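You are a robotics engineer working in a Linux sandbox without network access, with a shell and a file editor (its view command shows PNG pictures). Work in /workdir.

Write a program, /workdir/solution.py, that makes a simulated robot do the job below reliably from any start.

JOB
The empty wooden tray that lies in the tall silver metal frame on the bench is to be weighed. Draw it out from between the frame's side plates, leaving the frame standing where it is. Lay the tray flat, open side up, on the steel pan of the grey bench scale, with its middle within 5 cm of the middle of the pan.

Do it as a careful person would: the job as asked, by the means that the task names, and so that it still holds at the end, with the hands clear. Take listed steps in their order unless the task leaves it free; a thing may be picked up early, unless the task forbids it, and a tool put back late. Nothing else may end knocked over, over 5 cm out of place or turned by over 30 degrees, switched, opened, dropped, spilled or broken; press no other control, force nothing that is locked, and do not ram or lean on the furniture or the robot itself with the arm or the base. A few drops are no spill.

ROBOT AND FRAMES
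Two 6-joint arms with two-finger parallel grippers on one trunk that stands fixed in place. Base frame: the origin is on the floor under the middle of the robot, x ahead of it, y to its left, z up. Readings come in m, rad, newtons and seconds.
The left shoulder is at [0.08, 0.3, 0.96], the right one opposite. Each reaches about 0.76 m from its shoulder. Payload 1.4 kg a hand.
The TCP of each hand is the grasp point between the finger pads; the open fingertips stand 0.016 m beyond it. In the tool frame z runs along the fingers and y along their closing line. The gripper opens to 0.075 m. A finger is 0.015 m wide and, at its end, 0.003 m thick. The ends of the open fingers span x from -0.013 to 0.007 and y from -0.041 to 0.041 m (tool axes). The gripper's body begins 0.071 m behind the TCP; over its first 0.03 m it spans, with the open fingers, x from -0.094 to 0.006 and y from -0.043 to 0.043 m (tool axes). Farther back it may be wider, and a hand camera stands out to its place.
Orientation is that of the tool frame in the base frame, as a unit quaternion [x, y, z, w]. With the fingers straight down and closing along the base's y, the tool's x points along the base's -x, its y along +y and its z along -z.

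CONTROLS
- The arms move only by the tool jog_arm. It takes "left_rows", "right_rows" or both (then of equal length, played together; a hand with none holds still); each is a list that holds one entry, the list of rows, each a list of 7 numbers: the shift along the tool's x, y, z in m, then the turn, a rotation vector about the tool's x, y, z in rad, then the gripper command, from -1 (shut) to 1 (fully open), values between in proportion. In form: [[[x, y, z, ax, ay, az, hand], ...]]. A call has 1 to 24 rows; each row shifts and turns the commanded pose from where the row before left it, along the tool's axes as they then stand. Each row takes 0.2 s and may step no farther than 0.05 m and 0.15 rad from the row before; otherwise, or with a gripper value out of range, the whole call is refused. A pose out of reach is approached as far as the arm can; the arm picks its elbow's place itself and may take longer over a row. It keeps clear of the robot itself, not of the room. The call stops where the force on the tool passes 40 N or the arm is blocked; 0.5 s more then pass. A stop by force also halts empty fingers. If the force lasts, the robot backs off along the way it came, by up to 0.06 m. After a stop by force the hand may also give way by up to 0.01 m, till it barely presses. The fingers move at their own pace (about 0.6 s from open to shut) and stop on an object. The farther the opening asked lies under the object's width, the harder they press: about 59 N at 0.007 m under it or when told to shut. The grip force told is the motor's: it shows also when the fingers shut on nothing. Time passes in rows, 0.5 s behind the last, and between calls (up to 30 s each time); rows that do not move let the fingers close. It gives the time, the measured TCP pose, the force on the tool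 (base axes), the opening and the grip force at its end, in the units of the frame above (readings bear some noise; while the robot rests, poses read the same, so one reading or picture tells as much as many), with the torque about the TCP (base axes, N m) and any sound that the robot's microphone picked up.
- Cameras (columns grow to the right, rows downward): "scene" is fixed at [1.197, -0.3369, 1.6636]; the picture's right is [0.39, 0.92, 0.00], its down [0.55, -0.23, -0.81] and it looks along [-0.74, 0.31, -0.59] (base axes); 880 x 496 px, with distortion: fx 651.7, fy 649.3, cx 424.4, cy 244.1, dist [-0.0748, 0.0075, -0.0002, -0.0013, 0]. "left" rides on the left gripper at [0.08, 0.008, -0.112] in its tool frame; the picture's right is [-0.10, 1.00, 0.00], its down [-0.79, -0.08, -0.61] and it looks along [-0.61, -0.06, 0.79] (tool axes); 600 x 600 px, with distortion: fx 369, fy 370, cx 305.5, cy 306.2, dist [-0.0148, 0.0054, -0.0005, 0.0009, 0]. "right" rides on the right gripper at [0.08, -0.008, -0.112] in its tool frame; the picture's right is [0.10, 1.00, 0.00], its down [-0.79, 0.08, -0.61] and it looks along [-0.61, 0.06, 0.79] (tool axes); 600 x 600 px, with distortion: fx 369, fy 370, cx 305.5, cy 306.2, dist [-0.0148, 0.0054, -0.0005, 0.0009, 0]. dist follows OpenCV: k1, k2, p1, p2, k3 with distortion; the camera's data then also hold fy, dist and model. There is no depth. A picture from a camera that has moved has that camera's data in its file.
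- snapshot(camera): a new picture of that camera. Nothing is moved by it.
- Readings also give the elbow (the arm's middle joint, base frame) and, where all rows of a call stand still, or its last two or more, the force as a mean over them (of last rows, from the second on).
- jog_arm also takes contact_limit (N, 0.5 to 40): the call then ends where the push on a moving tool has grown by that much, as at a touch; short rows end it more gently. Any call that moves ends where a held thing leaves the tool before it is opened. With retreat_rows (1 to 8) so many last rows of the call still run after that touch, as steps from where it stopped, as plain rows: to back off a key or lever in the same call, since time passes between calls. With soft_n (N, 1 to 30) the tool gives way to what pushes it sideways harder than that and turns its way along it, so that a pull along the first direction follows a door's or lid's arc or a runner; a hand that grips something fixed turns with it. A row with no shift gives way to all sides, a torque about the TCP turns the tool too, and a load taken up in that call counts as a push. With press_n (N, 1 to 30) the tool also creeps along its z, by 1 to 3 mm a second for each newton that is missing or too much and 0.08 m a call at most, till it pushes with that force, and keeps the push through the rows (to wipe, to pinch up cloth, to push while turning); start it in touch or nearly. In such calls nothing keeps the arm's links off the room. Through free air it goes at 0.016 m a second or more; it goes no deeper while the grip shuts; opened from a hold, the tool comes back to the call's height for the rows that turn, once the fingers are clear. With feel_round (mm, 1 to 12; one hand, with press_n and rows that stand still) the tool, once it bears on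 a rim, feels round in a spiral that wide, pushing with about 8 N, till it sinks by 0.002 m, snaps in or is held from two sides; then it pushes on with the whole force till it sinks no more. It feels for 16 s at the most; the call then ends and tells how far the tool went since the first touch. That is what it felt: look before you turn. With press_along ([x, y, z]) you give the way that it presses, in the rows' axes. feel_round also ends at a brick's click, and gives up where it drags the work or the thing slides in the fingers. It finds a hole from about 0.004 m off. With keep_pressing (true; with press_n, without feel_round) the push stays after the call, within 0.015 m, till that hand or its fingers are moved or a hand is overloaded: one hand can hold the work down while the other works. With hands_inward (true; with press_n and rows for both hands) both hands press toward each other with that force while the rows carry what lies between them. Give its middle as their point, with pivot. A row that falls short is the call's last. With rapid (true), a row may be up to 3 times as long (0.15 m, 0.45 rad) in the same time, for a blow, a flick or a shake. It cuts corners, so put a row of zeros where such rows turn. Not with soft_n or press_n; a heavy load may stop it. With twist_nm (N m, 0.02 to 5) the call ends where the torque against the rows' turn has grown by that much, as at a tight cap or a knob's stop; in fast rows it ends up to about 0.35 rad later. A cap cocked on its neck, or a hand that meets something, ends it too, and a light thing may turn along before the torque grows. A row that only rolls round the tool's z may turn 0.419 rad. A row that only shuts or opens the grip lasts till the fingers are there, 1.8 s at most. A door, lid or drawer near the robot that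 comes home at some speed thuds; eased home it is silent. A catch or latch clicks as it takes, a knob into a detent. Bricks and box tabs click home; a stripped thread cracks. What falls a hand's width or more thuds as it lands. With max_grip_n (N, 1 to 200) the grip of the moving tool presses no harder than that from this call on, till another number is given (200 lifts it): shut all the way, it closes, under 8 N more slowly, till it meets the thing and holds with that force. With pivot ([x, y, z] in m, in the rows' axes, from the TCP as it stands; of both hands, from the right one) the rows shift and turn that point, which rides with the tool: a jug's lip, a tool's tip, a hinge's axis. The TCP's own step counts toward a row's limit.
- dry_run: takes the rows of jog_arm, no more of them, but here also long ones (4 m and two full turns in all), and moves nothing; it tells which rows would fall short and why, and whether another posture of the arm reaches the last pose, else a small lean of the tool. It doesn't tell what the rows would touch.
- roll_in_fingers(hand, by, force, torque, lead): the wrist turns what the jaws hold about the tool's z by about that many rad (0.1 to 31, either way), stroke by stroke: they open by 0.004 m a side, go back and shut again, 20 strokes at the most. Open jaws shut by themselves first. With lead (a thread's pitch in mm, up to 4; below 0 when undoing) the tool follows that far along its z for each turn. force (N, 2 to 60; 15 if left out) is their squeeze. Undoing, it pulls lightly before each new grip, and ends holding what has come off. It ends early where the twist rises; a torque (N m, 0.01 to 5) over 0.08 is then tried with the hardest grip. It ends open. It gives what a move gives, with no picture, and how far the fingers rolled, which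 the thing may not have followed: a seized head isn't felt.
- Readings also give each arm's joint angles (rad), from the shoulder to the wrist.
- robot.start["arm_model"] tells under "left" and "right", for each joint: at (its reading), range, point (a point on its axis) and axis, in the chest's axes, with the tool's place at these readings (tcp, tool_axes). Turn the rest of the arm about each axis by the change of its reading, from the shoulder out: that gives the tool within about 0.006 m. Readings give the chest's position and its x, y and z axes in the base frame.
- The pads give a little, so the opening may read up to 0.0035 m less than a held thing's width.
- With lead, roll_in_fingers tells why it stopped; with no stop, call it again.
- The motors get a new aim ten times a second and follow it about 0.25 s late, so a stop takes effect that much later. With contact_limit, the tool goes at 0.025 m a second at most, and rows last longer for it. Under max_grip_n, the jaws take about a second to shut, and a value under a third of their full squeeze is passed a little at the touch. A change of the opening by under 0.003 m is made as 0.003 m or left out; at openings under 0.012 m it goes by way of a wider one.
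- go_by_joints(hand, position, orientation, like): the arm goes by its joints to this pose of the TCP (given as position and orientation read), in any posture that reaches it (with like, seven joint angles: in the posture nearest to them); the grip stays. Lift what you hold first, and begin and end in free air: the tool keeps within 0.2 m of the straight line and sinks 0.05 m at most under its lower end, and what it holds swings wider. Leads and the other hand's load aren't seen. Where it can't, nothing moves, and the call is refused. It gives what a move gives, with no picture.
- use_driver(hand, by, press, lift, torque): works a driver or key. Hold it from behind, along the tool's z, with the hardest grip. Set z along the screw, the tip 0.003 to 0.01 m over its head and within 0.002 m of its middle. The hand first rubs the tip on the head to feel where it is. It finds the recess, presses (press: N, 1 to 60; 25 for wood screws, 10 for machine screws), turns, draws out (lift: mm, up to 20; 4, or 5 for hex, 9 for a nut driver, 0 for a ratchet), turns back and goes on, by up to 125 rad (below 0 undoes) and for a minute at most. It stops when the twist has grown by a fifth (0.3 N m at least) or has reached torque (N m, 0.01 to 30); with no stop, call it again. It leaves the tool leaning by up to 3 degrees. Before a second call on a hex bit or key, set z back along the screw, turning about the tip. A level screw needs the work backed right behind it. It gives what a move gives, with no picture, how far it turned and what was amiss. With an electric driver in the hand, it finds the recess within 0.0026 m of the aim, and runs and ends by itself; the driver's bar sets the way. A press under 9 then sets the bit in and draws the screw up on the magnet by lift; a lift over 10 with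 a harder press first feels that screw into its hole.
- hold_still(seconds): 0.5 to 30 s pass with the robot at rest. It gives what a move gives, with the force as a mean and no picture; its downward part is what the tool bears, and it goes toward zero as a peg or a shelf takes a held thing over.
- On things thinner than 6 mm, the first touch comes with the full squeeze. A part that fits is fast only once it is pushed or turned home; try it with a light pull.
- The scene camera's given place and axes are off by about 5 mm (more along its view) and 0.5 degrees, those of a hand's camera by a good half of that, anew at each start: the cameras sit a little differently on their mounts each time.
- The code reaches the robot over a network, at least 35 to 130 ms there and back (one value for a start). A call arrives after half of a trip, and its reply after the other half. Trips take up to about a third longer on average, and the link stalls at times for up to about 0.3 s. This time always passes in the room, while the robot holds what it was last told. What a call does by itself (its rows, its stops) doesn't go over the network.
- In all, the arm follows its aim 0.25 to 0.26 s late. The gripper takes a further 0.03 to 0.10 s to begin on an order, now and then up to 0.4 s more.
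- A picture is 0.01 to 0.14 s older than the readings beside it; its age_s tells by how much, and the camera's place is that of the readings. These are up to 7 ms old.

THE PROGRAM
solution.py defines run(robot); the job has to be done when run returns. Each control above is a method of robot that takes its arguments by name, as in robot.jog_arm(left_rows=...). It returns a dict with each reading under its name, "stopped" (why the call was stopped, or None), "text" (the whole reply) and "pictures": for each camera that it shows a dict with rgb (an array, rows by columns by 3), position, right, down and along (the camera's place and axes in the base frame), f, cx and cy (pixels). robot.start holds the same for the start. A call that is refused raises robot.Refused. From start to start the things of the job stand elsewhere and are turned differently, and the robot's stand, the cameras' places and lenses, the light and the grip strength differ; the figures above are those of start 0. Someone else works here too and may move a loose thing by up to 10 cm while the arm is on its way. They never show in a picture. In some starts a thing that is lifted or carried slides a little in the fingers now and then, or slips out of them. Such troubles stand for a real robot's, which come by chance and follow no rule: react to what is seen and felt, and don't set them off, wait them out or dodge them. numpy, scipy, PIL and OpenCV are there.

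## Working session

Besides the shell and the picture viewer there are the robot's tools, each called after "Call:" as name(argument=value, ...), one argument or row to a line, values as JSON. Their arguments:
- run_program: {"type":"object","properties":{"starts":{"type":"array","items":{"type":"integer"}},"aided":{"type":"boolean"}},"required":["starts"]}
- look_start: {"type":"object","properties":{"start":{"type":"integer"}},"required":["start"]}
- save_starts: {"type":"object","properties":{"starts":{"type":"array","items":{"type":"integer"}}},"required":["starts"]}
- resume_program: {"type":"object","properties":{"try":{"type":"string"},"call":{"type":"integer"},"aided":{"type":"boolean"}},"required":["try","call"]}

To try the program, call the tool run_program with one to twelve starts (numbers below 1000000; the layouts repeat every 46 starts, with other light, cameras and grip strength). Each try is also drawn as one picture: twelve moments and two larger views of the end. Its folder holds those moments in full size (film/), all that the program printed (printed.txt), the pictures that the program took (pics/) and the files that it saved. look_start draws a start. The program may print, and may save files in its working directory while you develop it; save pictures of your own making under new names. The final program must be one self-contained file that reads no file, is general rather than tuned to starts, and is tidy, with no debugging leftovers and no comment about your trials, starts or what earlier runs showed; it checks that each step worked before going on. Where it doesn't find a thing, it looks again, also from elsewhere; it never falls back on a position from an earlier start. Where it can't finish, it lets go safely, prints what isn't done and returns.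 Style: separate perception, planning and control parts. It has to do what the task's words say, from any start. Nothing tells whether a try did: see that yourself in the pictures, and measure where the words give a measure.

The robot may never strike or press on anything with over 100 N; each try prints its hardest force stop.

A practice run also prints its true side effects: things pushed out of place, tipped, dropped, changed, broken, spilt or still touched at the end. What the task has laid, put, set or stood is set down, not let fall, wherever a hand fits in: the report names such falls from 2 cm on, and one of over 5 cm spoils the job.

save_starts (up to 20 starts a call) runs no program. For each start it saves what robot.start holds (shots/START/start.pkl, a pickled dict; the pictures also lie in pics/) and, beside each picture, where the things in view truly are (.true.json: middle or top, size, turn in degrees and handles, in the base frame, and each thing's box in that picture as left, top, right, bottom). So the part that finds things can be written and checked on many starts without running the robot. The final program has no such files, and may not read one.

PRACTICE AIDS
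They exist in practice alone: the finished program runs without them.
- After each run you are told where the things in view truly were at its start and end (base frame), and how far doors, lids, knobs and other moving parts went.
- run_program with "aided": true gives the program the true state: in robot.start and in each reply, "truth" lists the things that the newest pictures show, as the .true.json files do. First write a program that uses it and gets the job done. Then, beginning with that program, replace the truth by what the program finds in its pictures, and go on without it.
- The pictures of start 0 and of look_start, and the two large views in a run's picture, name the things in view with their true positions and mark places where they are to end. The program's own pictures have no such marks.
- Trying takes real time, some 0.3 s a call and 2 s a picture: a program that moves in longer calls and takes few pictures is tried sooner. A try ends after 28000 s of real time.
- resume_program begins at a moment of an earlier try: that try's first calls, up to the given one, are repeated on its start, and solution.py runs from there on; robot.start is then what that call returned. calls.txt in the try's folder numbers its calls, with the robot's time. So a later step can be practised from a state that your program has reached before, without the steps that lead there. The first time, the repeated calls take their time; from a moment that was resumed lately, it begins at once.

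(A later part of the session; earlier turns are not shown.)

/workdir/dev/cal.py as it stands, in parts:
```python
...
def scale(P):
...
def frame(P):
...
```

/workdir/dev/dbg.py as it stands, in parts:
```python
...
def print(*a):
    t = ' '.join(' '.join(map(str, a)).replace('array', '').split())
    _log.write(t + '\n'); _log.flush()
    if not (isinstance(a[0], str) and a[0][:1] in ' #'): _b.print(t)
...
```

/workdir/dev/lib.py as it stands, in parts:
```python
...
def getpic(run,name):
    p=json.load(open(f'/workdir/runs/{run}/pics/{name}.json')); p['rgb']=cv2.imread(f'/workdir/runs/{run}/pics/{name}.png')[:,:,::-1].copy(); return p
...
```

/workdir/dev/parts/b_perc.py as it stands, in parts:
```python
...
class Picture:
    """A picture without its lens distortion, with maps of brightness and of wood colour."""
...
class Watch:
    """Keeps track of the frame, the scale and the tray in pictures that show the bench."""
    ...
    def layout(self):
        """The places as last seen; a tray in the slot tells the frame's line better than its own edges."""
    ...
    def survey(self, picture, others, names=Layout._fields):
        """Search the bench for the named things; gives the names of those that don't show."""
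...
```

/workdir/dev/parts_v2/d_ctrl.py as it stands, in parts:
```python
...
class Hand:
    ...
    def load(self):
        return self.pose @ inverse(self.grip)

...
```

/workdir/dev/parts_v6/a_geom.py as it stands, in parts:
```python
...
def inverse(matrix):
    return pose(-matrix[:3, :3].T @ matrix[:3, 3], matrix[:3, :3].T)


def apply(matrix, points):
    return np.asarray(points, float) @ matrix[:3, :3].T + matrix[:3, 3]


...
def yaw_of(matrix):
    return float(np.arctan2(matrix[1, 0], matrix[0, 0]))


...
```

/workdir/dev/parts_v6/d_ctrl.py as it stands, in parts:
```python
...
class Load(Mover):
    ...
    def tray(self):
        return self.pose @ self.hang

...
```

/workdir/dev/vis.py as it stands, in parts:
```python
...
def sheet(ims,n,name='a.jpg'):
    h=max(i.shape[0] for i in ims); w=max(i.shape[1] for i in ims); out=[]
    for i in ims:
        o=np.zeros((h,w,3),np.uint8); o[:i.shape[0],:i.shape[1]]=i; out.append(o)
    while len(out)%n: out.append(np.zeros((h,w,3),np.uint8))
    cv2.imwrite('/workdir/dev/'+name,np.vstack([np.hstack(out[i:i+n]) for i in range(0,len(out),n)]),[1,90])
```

Call:
run_program(
  starts=[122,123],
)

```text
start 122: the program ran to its end; ended at 153 s after 64 calls; force stops 0; side effects: none; picture: runs/043_start122/film.png
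truly, at the start (base frame, m): empty wooden tray middle [0.467, -0.23, 0.897], turned -90.0 degrees; bench scale pan top [0.527, 0.1, 0.985], turned -90.0 degrees; bench scale middle [0.507, 0.1, 1.06], turned -90.0 degrees; brass cartridge middle [0.529, -0.51, 0.893], turned 3.0 degrees; metal frame middle [0.467, -0.23, 1.045], turned -90.0 degrees; brass cartridge middle [0.551, -0.51, 0.893], turned 3.0 degrees; right bench drawer middle [0.449, -0.4, 0.752], slid to 0.0 (shut 0.0, open 0.36); brass cartridge middle [0.572, -0.51, 0.893], turned 3.0 degrees; left bench drawer middle [0.449, 0.5, 0.752], slid to 0.0 (shut 0.0, open 0.36); brass cartridge middle [0.594, -0.51, 0.893], turned 3.0 degrees; brass cartridge middle [0.615, -0.51, 0.893], turned 3.0 degrees; brass cartridge middle [0.551, -0.71, 0.893], turned 3.0 degrees; brass cartridge middle [0.529, -0.71, 0.893], turned 3.0 degrees; part-filled wooden tray middle [0.637, -0.51, 0.893], turned -90.0 degrees; brass cartridge middle [0.594, -0.71, 0.893], turned 3.0 degrees; brass cartridge middle [0.572, -0.71, 0.893], turned 3.0 degrees
truly, at the end (base frame, m): empty wooden tray middle [0.538, 0.084, 0.998], turned -70.0 degrees; bench scale pan top [0.527, 0.1, 0.985], turned -90.0 degrees; brass cartridge middle [0.529, -0.51, 0.893], turned 3.0 degrees; brass cartridge middle [0.551, -0.51, 0.893], turned 3.0 degrees; left bench drawer middle [0.449, 0.5, 0.752], slid to 0.0 (shut 0.0, open 0.36); brass cartridge middle [0.572, -0.51, 0.893], turned 3.0 degrees; metal frame middle [0.467, -0.23, 1.045], turned -90.0 degrees; brass cartridge middle [0.551, -0.71, 0.893], turned 3.0 degrees; brass cartridge middle [0.529, -0.71, 0.893], turned 3.0 degrees; brass cartridge middle [0.594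, -0.51, 0.893], turned 3.0 degrees; right bench drawer middle [0.449, -0.4, 0.752], slid to 0.0 (shut 0.0, open 0.36); brass cartridge middle [0.615, -0.51, 0.893], turned 3.0 degrees; brass cartridge middle [0.572, -0.71, 0.893], turned 3.0 degrees; brass cartridge middle [0.594, -0.71, 0.893], turned 3.0 degrees; part-filled wooden tray middle [0.637, -0.51, 0.893], turned -90.0 degrees; brass cartridge middle [0.659, -0.51, 0.893], turned 3.0 degrees
truly, parts that move: right bench drawer slides from 0 (shut) to 360 (open) mm: 0 at the start, 0 to 0 on the way, 0 at the end; left bench drawer slides from 0 (shut) to 360 (open) mm: 0 at the start, 0 to 0 on the way, 0 at the end
Done: the tray lies on the pan.

start 123: the program ran to its end; ended at 196 s after 86 calls; force stops 0; side effects: none; picture: runs/043_start123/film.png
truly, at the start (base frame, m): empty wooden tray middle [0.544, -0.13, 0.897], turned -90.0 degrees; bench scale pan top [0.604, 0.2, 0.985], turned -90.0 degrees; bench scale tare button middle [0.41, 0.14, 0.944], slid to -0.0 (shut 0.0, open 0.002); bench scale middle [0.584, 0.2, 1.06], turned -90.0 degrees; right bench drawer middle [0.449, -0.3, 0.752], slid to 0.0 (shut 0.0, open 0.36); brass cartridge middle [0.606, -0.41, 0.893], turned 3.0 degrees; brass cartridge middle [0.628, -0.41, 0.893], turned 3.0 degrees; brass cartridge middle [0.606, -0.61, 0.893], turned 3.0 degrees; left bench drawer middle [0.449, 0.6, 0.752], slid to 0.0 (shut 0.0, open 0.36); brass cartridge middle [0.628, -0.61, 0.893], turned 3.0 degrees; brass cartridge middle [0.649, -0.41, 0.893], turned 3.0 degrees
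truly, at the end (base frame, m): empty wooden tray middle [0.603, 0.198, 0.998], turned -90.0 degrees; bench scale pan top [0.604, 0.2, 0.985], turned -90.0 degrees; bench scale tare button middle [0.41, 0.14, 0.944], slid to -0.0 (shut 0.0, open 0.002); brass cartridge middle [0.606, -0.41, 0.893], turned 3.0 degrees; brass cartridge middle [0.606, -0.61, 0.893], turned 3.0 degrees; brass cartridge middle [0.628, -0.61, 0.893], turned 3.0 degrees; right bench drawer middle [0.449, -0.3, 0.752], slid to 0.0 (shut 0.0, open 0.36)
truly, parts that move: bench scale tare button slides from 0 (shut) to 2 (open) mm: -0 at the start, -0 to -0 on the way, -0 at the end; right bench drawer slides from 0 (shut) to 360 (open) mm: 0 at the start, 0 to 0 on the way, 0 at the end; left bench drawer slides from 0 (shut) to 360 (open) mm: 0 at the start, 0 to 0 on the way, 0 at the end
Done: the tray lies on the pan.
```

Call:
run_program(
  starts=[34,35,36,37,38,39,40,41,42,43],
)

```text
start 34: the program ran to its end; ended at 196 s after 91 calls; force stops 0; side effects: none; picture: runs/044_start34/film.png
truly, at the start (base frame, m): empty wooden tray middle [0.536, -0.23, 0.897], turned -90.0 degrees; bench scale pan top [0.596, 0.1, 0.985], turned -90.0 degrees; bench scale tare button middle [0.402, 0.04, 0.944], slid to -0.0 (shut 0.0, open 0.002); right bench drawer middle [0.549, -0.4, 0.752], slid to 0.0 (shut 0.0, open 0.36); metal frame middle [0.536, -0.23, 1.045], turned -90.0 degrees; left bench drawer middle [0.549, 0.5, 0.752], slid to 0.0 (shut 0.0, open 0.36); bench scale middle [0.576, 0.1, 1.06], turned -90.0 degrees; brass cartridge middle [0.62, -0.51, 0.893], turned 3.0 degrees; brass cartridge middle [0.598, -0.51, 0.893], turned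 3.0 degrees; brass cartridge middle [0.663, -0.51, 0.893], turned 3.0 degrees; brass cartridge middle [0.641, -0.51, 0.893], turned 3.0 degrees; brass cartridge middle [0.684, -0.51, 0.893], turned 3.0 degrees
truly, at the end (base frame, m): empty wooden tray middle [0.623, 0.102, 0.998], turned -87.0 degrees; bench scale pan top [0.596, 0.1, 0.985], turned -90.0 degrees; brass cartridge middle [0.598, -0.51, 0.893], turned 3.0 degrees; brass cartridge middle [0.62, -0.51, 0.893], turned 3.0 degrees; metal frame middle [0.536, -0.23, 1.045], turned -90.0 degrees; brass cartridge middle [0.641, -0.51, 0.893], turned 3.0 degrees; brass cartridge middle [0.598, -0.71, 0.893], turned 3.0 degrees; brass cartridge middle [0.62, -0.71, 0.893], turned 3.0 degrees
truly, parts that move: bench scale tare button slides from 0 (shut) to 2 (open) mm: -0 at the start, -0 to -0 on the way, -0 at the end; right bench drawer slides from 0 (shut) to 360 (open) mm: 0 at the start, 0 to 0 on the way, 0 at the end; left bench drawer slides from 0 (shut) to 360 (open) mm: 0 at the start, 0 to 0 on the way, 0 at the end
Done: the tray lies on the pan.

start 35: the program ran to its end; ended at 189 s after 87 calls; force stops 0; side effects: none; picture: runs/044_start35/film.png
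truly, at the start (base frame, m): empty wooden tray middle [0.68, -0.27, 0.897], turned -90.0 degrees; bench scale pan top [0.74, 0.06, 0.985], turned -90.0 degrees; right bench drawer middle [0.549, -0.4, 0.752], slid to 0.0 (shut 0.0, open 0.36); left bench drawer middle [0.549, 0.5, 0.752], slid to 0.0 (shut 0.0, open 0.36); bench scale tare button middle [0.546, 0.0, 0.944], slid to -0.0 (shut 0.0, open 0.002); metal frame middle [0.68, -0.27, 1.045], turned -90.0 degrees
truly, at the end (base frame, m): empty wooden tray middle [0.715, 0.057, 0.998], turned -79.0 degrees; bench scale pan top [0.74, 0.06, 0.985], turned -90.0 degrees; left bench drawer middle [0.549, 0.5, 0.752], slid to 0.0 (shut 0.0, open 0.36)
truly, parts that move: right bench drawer slides from 0 (shut) to 360 (open) mm: 0 at the start, 0 to 0 on the way, 0 at the end; left bench drawer slides from 0 (shut) to 360 (open) mm: 0 at the start, 0 to 0 on the way, 0 at the end; bench scale tare button slides from 0 (shut) to 2 (open) mm: -0 at the start, -0 to -0 on the way, -0 at the end
Done: the tray lies on the pan.

start 36: the program ran to its end; ended at 195 s after 90 calls; force stops 0; side effects: none; picture: runs/044_start36/film.png
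truly, at the start (base frame, m): empty wooden tray middle [0.499, 0.02, 0.897], turned -90.0 degrees; bench scale pan top [0.559, 0.35, 0.985], turned -90.0 degrees; bench scale tare button middle [0.365, 0.29, 0.944], slid to -0.0 (shut 0.0, open 0.002); brass cartridge middle [0.561, -0.26, 0.893], turned 3.0 degrees; right bench drawer middle [0.499, -0.15, 0.752], slid to 0.0 (shut 0.0, open 0.36); brass cartridge middle [0.583, -0.26, 0.893], turned 3.0 degrees; brass cartridge middle [0.604, -0.26, 0.893], turned 3.0 degrees; brass cartridge middle [0.583, -0.46, 0.893], turned 3.0 degrees; brass cartridge middle [0.561, -0.46, 0.893], turned 3.0 degrees; brass cartridge middle [0.626, -0.26, 0.893], turned 3.0 degrees; brass cartridge middle [0.647, -0.26, 0.893], turned 3.0 degrees; brass cartridge middle [0.604, -0.46, 0.893], turned 3.0 degrees; bench scale middle [0.539, 0.35, 1.06], turned -90.0 degrees; brass cartridge middle [0.626, -0.46, 0.893], turned 3.0 degrees; part-filled wooden tray middle [0.669, -0.26, 0.893], turned -90.0 degrees; brass cartridge middle [0.647, -0.46, 0.893], turned 3.0 degrees
truly, at the end (base frame, m): empty wooden tray middle [0.569, 0.35, 0.998], turned -85.0 degrees; bench scale pan top [0.559, 0.35, 0.985], turned -90.0 degrees; brass cartridge middle [0.561, -0.46, 0.893], turned 3.0 degrees; bench scale middle [0.539, 0.35, 1.06], turned -90.0 degrees; brass cartridge middle [0.583, -0.46, 0.893], turned 3.0 degrees; brass cartridge middle [0.604, -0.46, 0.893], turned 3.0 degrees; brass cartridge middle [0.626, -0.46, 0.893], turned 3.0 degrees; brass cartridge middle [0.561, -0.26, 0.893], turned 3.0 degrees; brass cartridge middle [0.647, -0.46, 0.893], turned 3.0 degrees
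truly, parts that move: bench scale tare button slides from 0 (shut) to 2 (open) mm: -0 at the start, -0 to -0 on the way, -0 at the end; right bench drawer slides from 0 (shut) to 360 (open) mm: 0 at the start, 0 to 0 on the way, 0 at the end
Done: the tray lies on the pan.

start 37: the program ran to its end; ended at 201 s after 90 calls; force stops 0; side effects: none; picture: runs/044_start37/film.png
truly, at the start (base frame, m): empty wooden tray middle [0.624, -0.03, 0.897], turned -90.0 degrees; bench scale pan top [0.68, 0.3, 0.98], turned -90.0 degrees; bench scale tare button middle [0.488, 0.24, 0.932], slid to -0.0 (shut 0.0, open 0.002); right bench drawer middle [0.649, -0.2, 0.752], slid to 0.0 (shut 0.0, open 0.36); brass cartridge middle [0.708, -0.31, 0.893], turned 3.0 degrees; brass cartridge middle [0.729, -0.31, 0.893], turned 3.0 degrees; brass cartridge middle [0.751, -0.31, 0.893], turned 3.0 degrees; brass cartridge middle [0.708, -0.51, 0.893], turned 3.0 degrees; brass cartridge middle [0.686, -0.51, 0.893], turned 3.0 degrees; brass cartridge middle [0.772, -0.31, 0.893], turned 3.0 degrees; bench scale middle [0.657, 0.3, 1.054], turned -90.0 degrees; part-filled wooden tray middle [0.794, -0.31, 0.893], turned -90.0 degrees; brass cartridge middle [0.751, -0.51, 0.893], turned 3.0 degrees; brass cartridge middle [0.729, -0.51, 0.893], turned 3.0 degrees; brass cartridge middle [0.816, -0.31, 0.893], turned 3.0 degrees; metal frame middle [0.624, -0.03, 1.045], turned -90.0 degrees
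truly, at the end (base frame, m): empty wooden tray middle [0.685, 0.311, 0.993], turned -79.0 degrees; bench scale pan top [0.68, 0.3, 0.98], turned -90.0 degrees; bench scale tare button middle [0.488, 0.24, 0.932], slid to -0.0 (shut 0.0, open 0.002)
truly, parts that move: bench scale tare button slides from 0 (shut) to 2 (open) mm: -0 at the start, -0 to -0 on the way, -0 at the end; right bench drawer slides from 0 (shut) to 360 (open) mm: 0 at the start, 0 to 0 on the way, 0 at the end
Done: the tray lies on the pan.

start 38: the program ran to its end; ended at 188 s after 88 calls; force stops 0; side effects: none; picture: runs/044_start38/film.png
truly, at the start (base frame, m): empty wooden tray middle [0.619, -0.18, 0.897], turned -90.0 degrees; bench scale pan top [0.679, 0.15, 0.985], turned -90.0 degrees; right bench drawer middle [0.599, -0.35, 0.752], slid to 0.0 (shut 0.0, open 0.36); bench scale tare button middle [0.485, 0.09, 0.944], slid to -0.0 (shut 0.0, open 0.002); brass cartridge middle [0.681, -0.46, 0.893], turned 3.0 degrees; brass cartridge middle [0.703, -0.46, 0.893], turned 3.0 degrees; metal frame middle [0.619, -0.18, 1.045], turned -90.0 degrees; brass cartridge middle [0.724, -0.46, 0.893], turned 3.0 degrees; brass cartridge middle [0.746, -0.46, 0.893], turned 3.0 degrees; bench scale middle [0.659, 0.15, 1.06], turned -90.0 degrees; brass cartridge middle [0.767, -0.46, 0.893], turned 3.0 degrees; left bench drawer middle [0.599, 0.55, 0.752], slid to 0.0 (shut 0.0, open 0.36); part-filled wooden tray middle [0.789, -0.46, 0.893], turned -90.0 degrees; brass cartridge middle [0.811, -0.46, 0.893], turned 3.0 degrees
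truly, at the end (base frame, m): empty wooden tray middle [0.683, 0.163, 0.998], turned -69.0 degrees; bench scale pan top [0.679, 0.15, 0.985], turned -90.0 degrees
truly, parts that move: right bench drawer slides from 0 (shut) to 360 (open) mm: 0 at the start, 0 to 0 on the way, 0 at the end; bench scale tare button slides from 0 (shut) to 2 (open) mm: -0 at the start, -0 to -0 on the way, -0 at the end; left bench drawer slides from 0 (shut) to 360 (open) mm: 0 at the start, 0 to 0 on the way, 0 at the end
Done: the tray lies on the pan.

start 39: the program ran to its end; ended at 152 s after 62 calls; force stops 0; side effects: none; picture: runs/044_start39/film.png
truly, at the start (base frame, m): empty wooden tray middle [0.68, -0.277, 0.897], turned -90.0 degrees; bench scale pan top [0.74, 0.053, 0.985], turned -90.0 degrees; right bench drawer middle [0.549, -0.4, 0.752], slid to 0.0 (shut 0.0, open 0.36); left bench drawer middle [0.549, 0.5, 0.752], slid to 0.0 (shut 0.0, open 0.36); bench scale tare button middle [0.546, -0.007, 0.944], slid to -0.0 (shut 0.0, open 0.002); metal frame middle [0.68, -0.277, 1.045], turned -90.0 degrees
truly, at the end (base frame, m): empty wooden tray middle [0.734, 0.064, 0.998], turned -79.0 degrees; bench scale pan top [0.74, 0.053, 0.985], turned -90.0 degrees; left bench drawer middle [0.549, 0.5, 0.752], slid to 0.0 (shut 0.0, open 0.36)
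truly, parts that move: right bench drawer slides from 0 (shut) to 360 (open) mm: 0 at the start, 0 to 0 on the way, 0 at the end; left bench drawer slides from 0 (shut) to 360 (open) mm: 0 at the start, 0 to 0 on the way, 0 at the end; bench scale tare button slides from 0 (shut) to 2 (open) mm: -0 at the start, -0 to -0 on the way, -0 at the end
Done: the tray lies on the pan.

start 40: the program ran to its end; ended at 191 s after 89 calls; force stops 0; side effects: none; picture: runs/044_start40/film.png
truly, at the start (base frame, m): empty wooden tray middle [0.538, -0.08, 0.897], turned -90.0 degrees; bench scale pan top [0.598, 0.25, 0.985], turned -90.0 degrees; bench scale tare button middle [0.404, 0.19, 0.944], slid to -0.0 (shut 0.0, open 0.002); right bench drawer middle [0.499, -0.25, 0.752], slid to 0.0 (shut 0.0, open 0.36); brass cartridge middle [0.6, -0.36, 0.893], turned 3.0 degrees; brass cartridge middle [0.622, -0.36, 0.893], turned 3.0 degrees; bench scale middle [0.578, 0.25, 1.06], turned -90.0 degrees; brass cartridge middle [0.643, -0.36, 0.893], turned 3.0 degrees; brass cartridge middle [0.665, -0.36, 0.893], turned 3.0 degrees; left bench drawer middle [0.499, 0.65, 0.752], slid to 0.0 (shut 0.0, open 0.36); brass cartridge middle [0.686, -0.36, 0.893], turned 3.0 degrees; brass cartridge middle [0.622, -0.56, 0.893], turned 3.0 degrees; metal frame middle [0.538, -0.08, 1.045], turned -90.0 degrees; brass cartridge middle [0.6, -0.56, 0.893], turned 3.0 degrees; part-filled wooden tray middle [0.708, -0.36, 0.893], turned -90.0 degrees; brass cartridge middle [0.665, -0.56, 0.893], turned 3.0 degrees
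truly, at the end (base frame, m): empty wooden tray middle [0.6, 0.244, 0.998], turned -90.0 degrees; bench scale pan top [0.598, 0.25, 0.985], turned -90.0 degrees; bench scale tare button middle [0.404, 0.19, 0.944], slid to -0.0 (shut 0.0, open 0.002); brass cartridge middle [0.6, -0.56, 0.893], turned 3.0 degrees; brass cartridge middle [0.622, -0.56, 0.893], turned 3.0 degrees; brass cartridge middle [0.6, -0.36, 0.893], turned 3.0 degrees; brass cartridge middle [0.643, -0.56, 0.893], turned 3.0 degrees
truly, parts that move: bench scale tare button slides from 0 (shut) to 2 (open) mm: -0 at the start, -0 to -0 on the way, -0 at the end; right bench drawer slides from 0 (shut) to 360 (open) mm: 0 at the start, 0 to 0 on the way, 0 at the end; left bench drawer slides from 0 (shut) to 360 (open) mm: 0 at the start, 0 to 0 on the way, 0 at the end
Done: the tray lies on the pan.

start 41: the program ran to its end; ended at 200 s after 94 calls; force stops 0; side effects: none; picture: runs/044_start41/film.png
truly, at the start (base frame, m): empty wooden tray middle [0.542, -0.03, 0.897], turned -90.0 degrees; bench scale pan top [0.602, 0.3, 0.985], turned -90.0 degrees; bench scale tare button middle [0.408, 0.24, 0.944], slid to -0.0 (shut 0.0, open 0.002); bench scale middle [0.582, 0.3, 1.06], turned -90.0 degrees; brass cartridge middle [0.604, -0.51, 0.893], turned 3.0 degrees; brass cartridge middle [0.604, -0.31, 0.893], turned 3.0 degrees; brass cartridge middle [0.626, -0.51, 0.893], turned 3.0 degrees; metal frame middle [0.542, -0.03, 1.045], turned -90.0 degrees; right bench drawer middle [0.449, -0.2, 0.752], slid to 0.0 (shut 0.0, open 0.36); brass cartridge middle [0.647, -0.51, 0.893], turned 3.0 degrees; brass cartridge middle [0.626,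 -0.31, 0.893], turned 3.0 degrees
truly, at the end (base frame, m): empty wooden tray middle [0.588, 0.302, 0.998], turned -69.0 degrees; bench scale pan top [0.602, 0.3, 0.985], turned -90.0 degrees; bench scale tare button middle [0.408, 0.24, 0.944], slid to -0.0 (shut 0.0, open 0.002); brass cartridge middle [0.604, -0.51, 0.893], turned 3.0 degrees; brass cartridge middle [0.626, -0.51, 0.893], turned 3.0 degrees; bench scale middle [0.582, 0.3, 1.06], turned -90.0 degrees; brass cartridge middle [0.647, -0.51, 0.893], turned 3.0 degrees; brass cartridge middle [0.604, -0.31, 0.893], turned 3.0 degrees
truly, parts that move: bench scale tare button slides from 0 (shut) to 2 (open) mm: -0 at the start, -0 to -0 on the way, -0 at the end; right bench drawer slides from 0 (shut) to 360 (open) mm: 0 at the start, 0 to 0 on the way, 0 at the end; left bench drawer slides from 0 (shut) to 360 (open) mm: 0 at the start, 0 to 0 on the way, 0 at the end
Done: the tray lies on the pan.

start 42: the program ran to its end; ended at 272 s after 120 calls; force stops 0; side effects: none; picture: runs/044_start42/film.png
truly, at the start (base frame, m): empty wooden tray middle [0.535, -0.08, 0.897], turned -90.0 degrees; bench scale pan top [0.595, 0.25, 0.985], turned -90.0 degrees; bench scale tare button middle [0.401, 0.19, 0.944], slid to -0.0 (shut 0.0, open 0.002); right bench drawer middle [0.499, -0.25, 0.752], slid to 0.0 (shut 0.0, open 0.36); brass cartridge middle [0.619, -0.36, 0.893], turned 3.0 degrees; bench scale middle [0.575, 0.25, 1.06], turned -90.0 degrees; brass cartridge middle [0.64, -0.36, 0.893], turned 3.0 degrees; brass cartridge middle [0.662, -0.36, 0.893], turned 3.0 degrees; left bench drawer middle [0.499, 0.65, 0.752], slid to 0.0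 (shut 0.0, open 0.36); brass cartridge middle [0.683, -0.36, 0.893], turned 3.0 degrees; brass cartridge middle [0.619, -0.56, 0.893], turned 3.0 degrees; metal frame middle [0.535, -0.08, 1.045], turned -90.0 degrees; brass cartridge middle [0.597, -0.56, 0.893], turned 3.0 degrees; part-filled wooden tray middle [0.705, -0.36, 0.893], turned -90.0 degrees; brass cartridge middle [0.727, -0.36, 0.893], turned 3.0 degrees; brass cartridge middle [0.662, -0.56, 0.893], turned 3.0 degrees
truly, at the end (base frame, m): empty wooden tray middle [0.589, 0.241, 0.998], turned -91.0 degrees; bench scale pan top [0.595, 0.25, 0.985], turned -90.0 degrees; bench scale tare button middle [0.401, 0.19, 0.944], slid to -0.0 (shut 0.0, open 0.002); brass cartridge middle [0.597, -0.56, 0.893], turned 3.0 degrees; brass cartridge middle [0.619, -0.56, 0.893], turned 3.0 degrees; brass cartridge middle [0.64, -0.56, 0.893], turned 3.0 degrees; bench scale middle [0.575, 0.25, 1.06], turned -90.0 degrees
truly, parts that move: bench scale tare button slides from 0 (shut) to 2 (open) mm: -0 at the start, -0 to -0 on the way, -0 at the end; right bench drawer slides from 0 (shut) to 360 (open) mm: 0 at the start, 0 to 0 on the way, 0 at the end; left bench drawer slides from 0 (shut) to 360 (open) mm: 0 at the start, 0 to 0 on the way, 0 at the end
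Done: the tray lies on the pan.

start 43: the program ran to its end; ended at 179 s after 87 calls; force stops 0; side effects: none; picture: runs/044_start43/film.png
truly, at the start (base frame, m): empty wooden tray middle [0.63, -0.301, 0.897], turned -90.0 degrees; bench scale pan top [0.69, 0.029, 0.985], turned -90.0 degrees; left bench drawer middle [0.499, 0.35, 0.752], slid to 0.0 (shut 0.0, open 0.36); bench scale tare button middle [0.496, -0.031, 0.944], slid to -0.0 (shut 0.0, open 0.002); right bench drawer middle [0.499, -0.55, 0.752], slid to 0.0 (shut 0.0, open 0.36); metal frame middle [0.63, -0.301, 1.045], turned -90.0 degrees
truly, at the end (base frame, m): empty wooden tray middle [0.683, 0.021, 0.998], turned -72.0 degrees; bench scale pan top [0.69, 0.029, 0.985], turned -90.0 degrees; right bench drawer middle [0.499, -0.55, 0.752], slid to 0.0 (shut 0.0, open 0.36); metal frame middle [0.63, -0.301, 1.045], turned -90.0 degrees
truly, parts that move: left bench drawer slides from 0 (shut) to 360 (open) mm: 0 at the start, 0 to 0 on the way, 0 at the end; bench scale tare button slides from 0 (shut) to 2 (open) mm: -0 at the start, -0 to -0 on the way, -0 at the end; right bench drawer slides from 0 (shut) to 360 (open) mm: 0 at the start, 0 to 0 on the way, 0 at the end
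Done: the tray lies on the pan.
```

View /workdir/runs/044_start42/film.png

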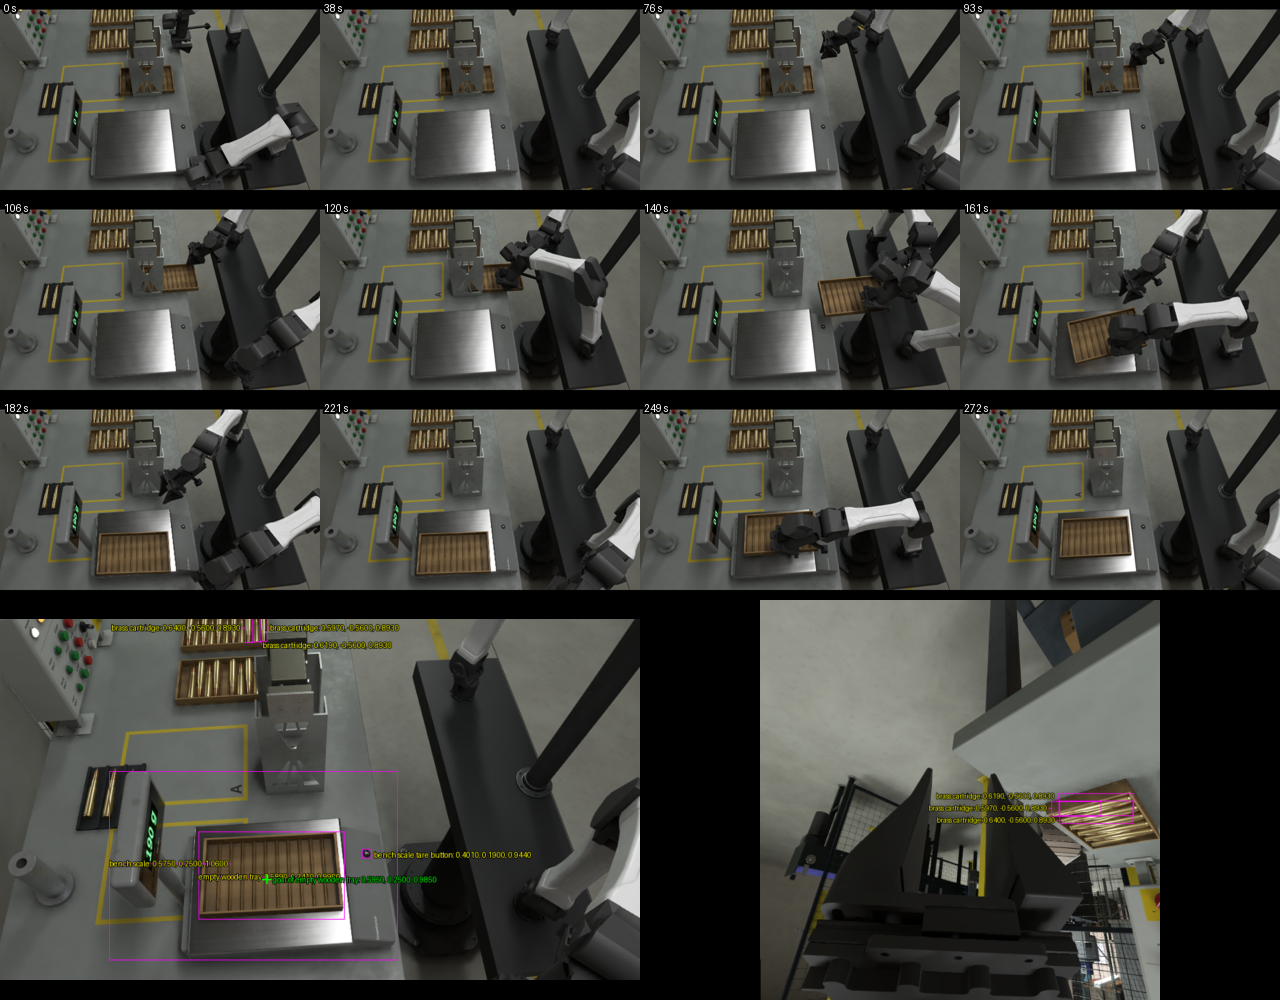

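View /workdir/runs/044_start37/film.png

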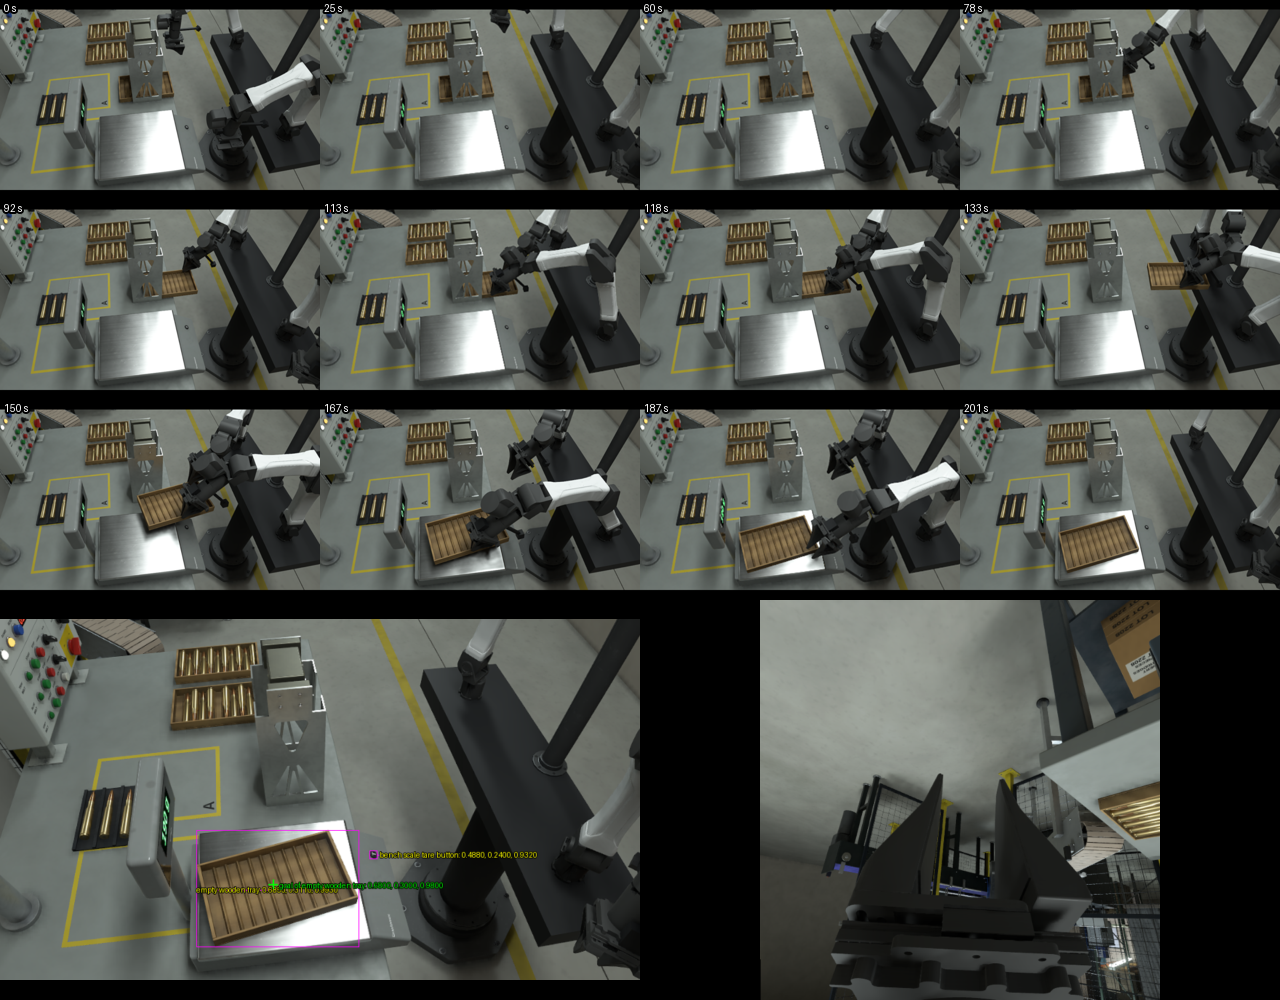

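```bash
cd /workdir; cat runs/044_start*/printed.txt; cut -c1-150 runs/044_start42/calls.txt | sed -n 50,125p; ls runs/044_start42/film
```

```text
Done: the tray lies on the pan.
Done: the tray lies on the pan.
Done: the tray lies on the pan.
Done: the tray lies on the pan.
Done: the tray lies on the pan.
Done: the tray lies on the pan.
Done: the tray lies on the pan.
Done: the tray lies on the pan.
Done: the tray lies on the pan.
Done: the tray lies on the pan.
50 130.8 s jog_arm
51 132.2 s jog_arm
52 133.0 s jog_arm
53 137.2 s jog_arm
54 140.1 s jog_arm
55 140.2 s snapshot
56 145.3 s jog_arm
57 145.5 s snapshot
58 152.1 s jog_arm
59 152.1 s snapshot
60 156.3 s jog_arm
61 159.9 s jog_arm
62 160.8 s jog_arm
63 161.8 s jog_arm
64 162.8 s jog_arm
65 162.8 s snapshot
66 166.7 s jog_arm
67 167.7 s jog_arm
68 168.7 s jog_arm
69 169.9 s jog_arm
70 171.1 s jog_arm
71 172.2 s jog_arm
72 173.2 s jog_arm
73 175.2 s jog_arm
74 176.7 s jog_arm
75 177.5 s jog_arm
76 179.8 s jog_arm
77 180.9 s jog_arm
78 182.3 s jog_arm
79 183.8 s jog_arm
80 186.2 s jog_arm
81 188.1 s jog_arm
82 190.7 s jog_arm
83 192.5 s jog_arm
84 192.5 s snapshot
85 221.4 s jog_arm
86 222.7 s jog_arm
87 223.8 s jog_arm
88 225.0 s jog_arm
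89 225.0 s snapshot
90 231.5 s snapshot
91 234.2 s jog_arm
92 235.0 s jog_arm
93 235.1 s snapshot
94 237.1 s jog_arm
95 237.9 s jog_arm
96 237.9 s snapshot
97 240.3 s jog_arm
98 241.6 s jog_arm
99 242.8 s jog_arm
100 246.5 s jog_arm
101 247.2 s jog_arm
102 248.0 s jog_arm
103 249.1 s jog_arm
104 249.3 s snapshot
105 253.3 s jog_arm
106 254.3 s jog_arm
107 255.3 s jog_arm
108 256.2 s jog_arm
109 257.4 s jog_arm
110 258.6 s jog_arm
111 259.5 s jog_arm
112 260.7 s jog_arm
113 262.2 s jog_arm
114 263.9 s jog_arm
115 264.7 s jog_arm
116 267.4 s jog_arm
117 268.8 s jog_arm
118 270.1 s jog_arm
119 271.5 s jog_arm
120 271.5 s snapshot
00_0s.png
01_38s.png
02_76s.png
03_93s.png
04_106s.png
05_120s.png
06_140s.png
07_161s.png
08_182s.png
09_221s.png
10_249s.png
11_272s.png
```

```bash
cd /workdir/dev; cat > t21.py <<'EOF'
from vis import *
import os
run='044_start42'
names=sorted(os.path.basename(f)[:-4] for f in glob.glob(f'/workdir/runs/{run}/pics/*_scene.png')); print(names)
w=Watch(); w.survey(Picture(L.getpic(run,names[1])),[])
lay=w.layout; print(lay.scale[:3,3],lay.frame[:3,3],lay.tray[:3,3])
w.survey(Picture(L.getpic(run,'084_scene')),[]); print('first landing from pan',apply(inverse(w.layout.scale),w.layout.tray[:3,3]),np.degrees(yaw_of(w.layout.tray)))
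ims=[]
for n in ('057_scene','059_scene','065_scene','084_scene'):
    ims.append(cv2.imread(f'/workdir/runs/{run}/pics/{n}.png')[120:496,150:800])
sheet(ims,2,'b.jpg')
ims=[]
for s in range(34,44):
    im=cv2.imread(sorted(glob.glob(f'/workdir/runs/044_start{s}/film/11_*.png'))[0]); im=cv2.resize(im,(528,298),interpolation=cv2.INTER_AREA)
    cv2.putText(im,str(s),(6,24),0,.8,(0,255,255),2); ims.append(im)
sheet(ims,3)
EOF
python3 t21.py
```

```text
['000_scene', '014_scene', '020_scene', '032_scene', '034_scene', '036_scene', '054_scene', '056_scene', '058_scene', '065_scene', '067_scene', '069_scene', '076_scene', '098_scene', '104_scene', '120_scene', '137_scene']
   tray fit [ 0.531 -0.077  0.897] 0.97 163 0.84
   tray fit [0.554 0.148 0.999] 0.11 18 0.1
[0.5923 0.2566 0.985 ] [ 0.5319 -0.0772  0.88  ] [ 0.5313 -0.0772  0.8975]Traceback (most recent call last):
  File "/workdir/dev/t21.py", line 7, in <module>
    w.survey(Picture(L.getpic(run,'084_scene')),[]); print('first landing from pan',apply(inverse(w.layout.scale),w.layout.tray[:3,3]),np.degrees(yaw_of(w.layout.tray)))
                     ~~~~~~~~^^^^^^^^^^^^^^^^^
  File "/workdir/dev/lib.py", line 61, in getpic
    p=json.load(open(f'/workdir/runs/{run}/pics/{name}.json')); p['rgb']=cv2.imread(f'/workdir/runs/{run}/pics/{name}.png')[:,:,::-1].copy(); return p
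                ~~~~^^^^^^^^^^^^^^^^^^^^^^^^^^^^^^^^^^^^^^^^^
FileNotFoundError: [Errno 2] No such file or directory: '/workdir/runs/044_start42/pics/084_scene.json'
```

View /workdir/dev/a.jpg

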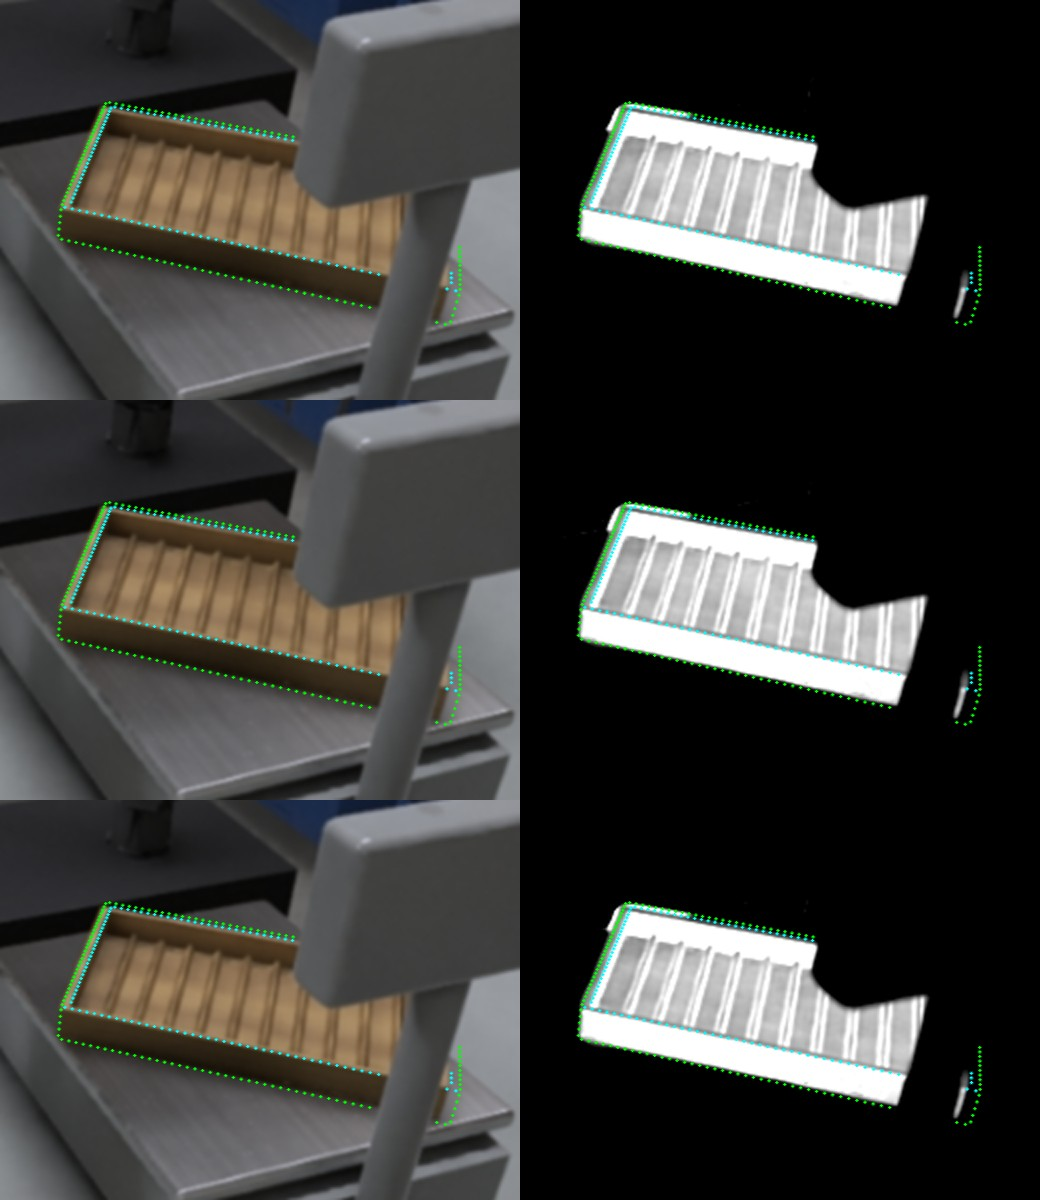

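View /workdir/dev/b.jpg

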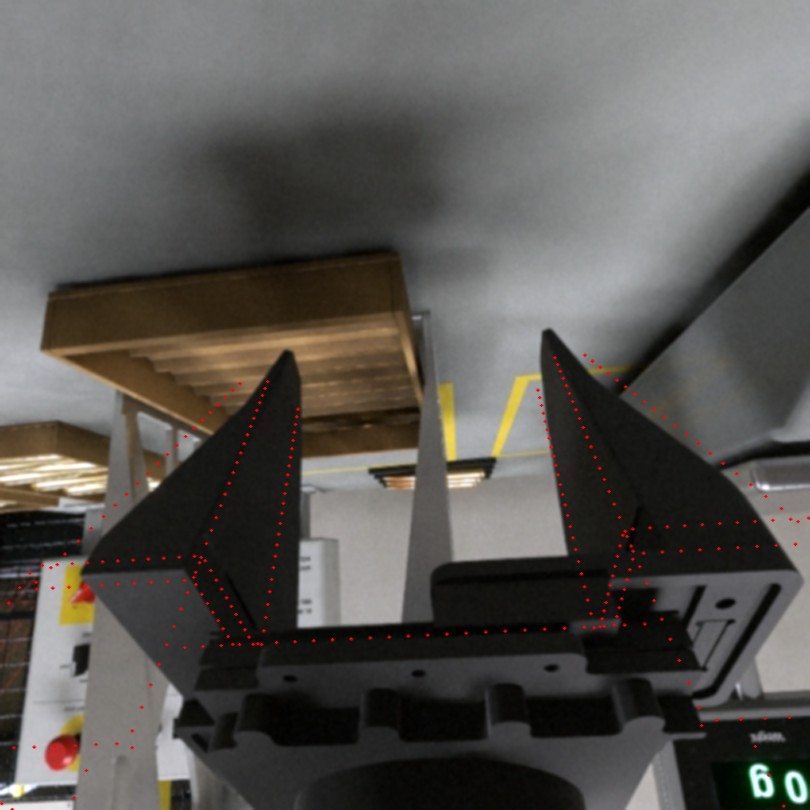

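```bash
cd /workdir/dev; sed -i "s/'057_scene','059_scene','065_scene','084_scene'/'067_scene','069_scene','076_scene','098_scene'/; s/'084_scene'/'098_scene'/" t21.py; cat >> t21.py <<'EOF'
EOF
python3 t21.py && python3 -c "
import json;print(json.load(open('/workdir/runs/044_start42/pics/076_scene.json')).keys())"
```

```text
['000_scene', '014_scene', '020_scene', '032_scene', '034_scene', '036_scene', '054_scene', '056_scene', '058_scene', '065_scene', '067_scene', '069_scene', '076_scene', '098_scene', '104_scene', '120_scene', '137_scene']
   tray fit [ 0.531 -0.077  0.897] 0.97 163 0.84
   tray fit [0.554 0.148 0.999] 0.11 18 0.1
[0.5923 0.2566 0.985 ] [ 0.5319 -0.0772  0.88  ] [ 0.5313 -0.0772  0.8975]
   tray fit [ 0.586 -0.055  0.897] 0.13 20 0.01
   tray fit [0.595 0.306 1.002] 0.81 206 0.86
   tray fit [ 0.567 -0.195  0.894] 0.38 35 0.19
first landing from pan [0.0025 0.0497 0.0135] -2.081057578289204
dict_keys(['position', 'right', 'down', 'along', 'f', 'cx', 'cy', 'fy', 'dist', 'model', 'age_s'])
```

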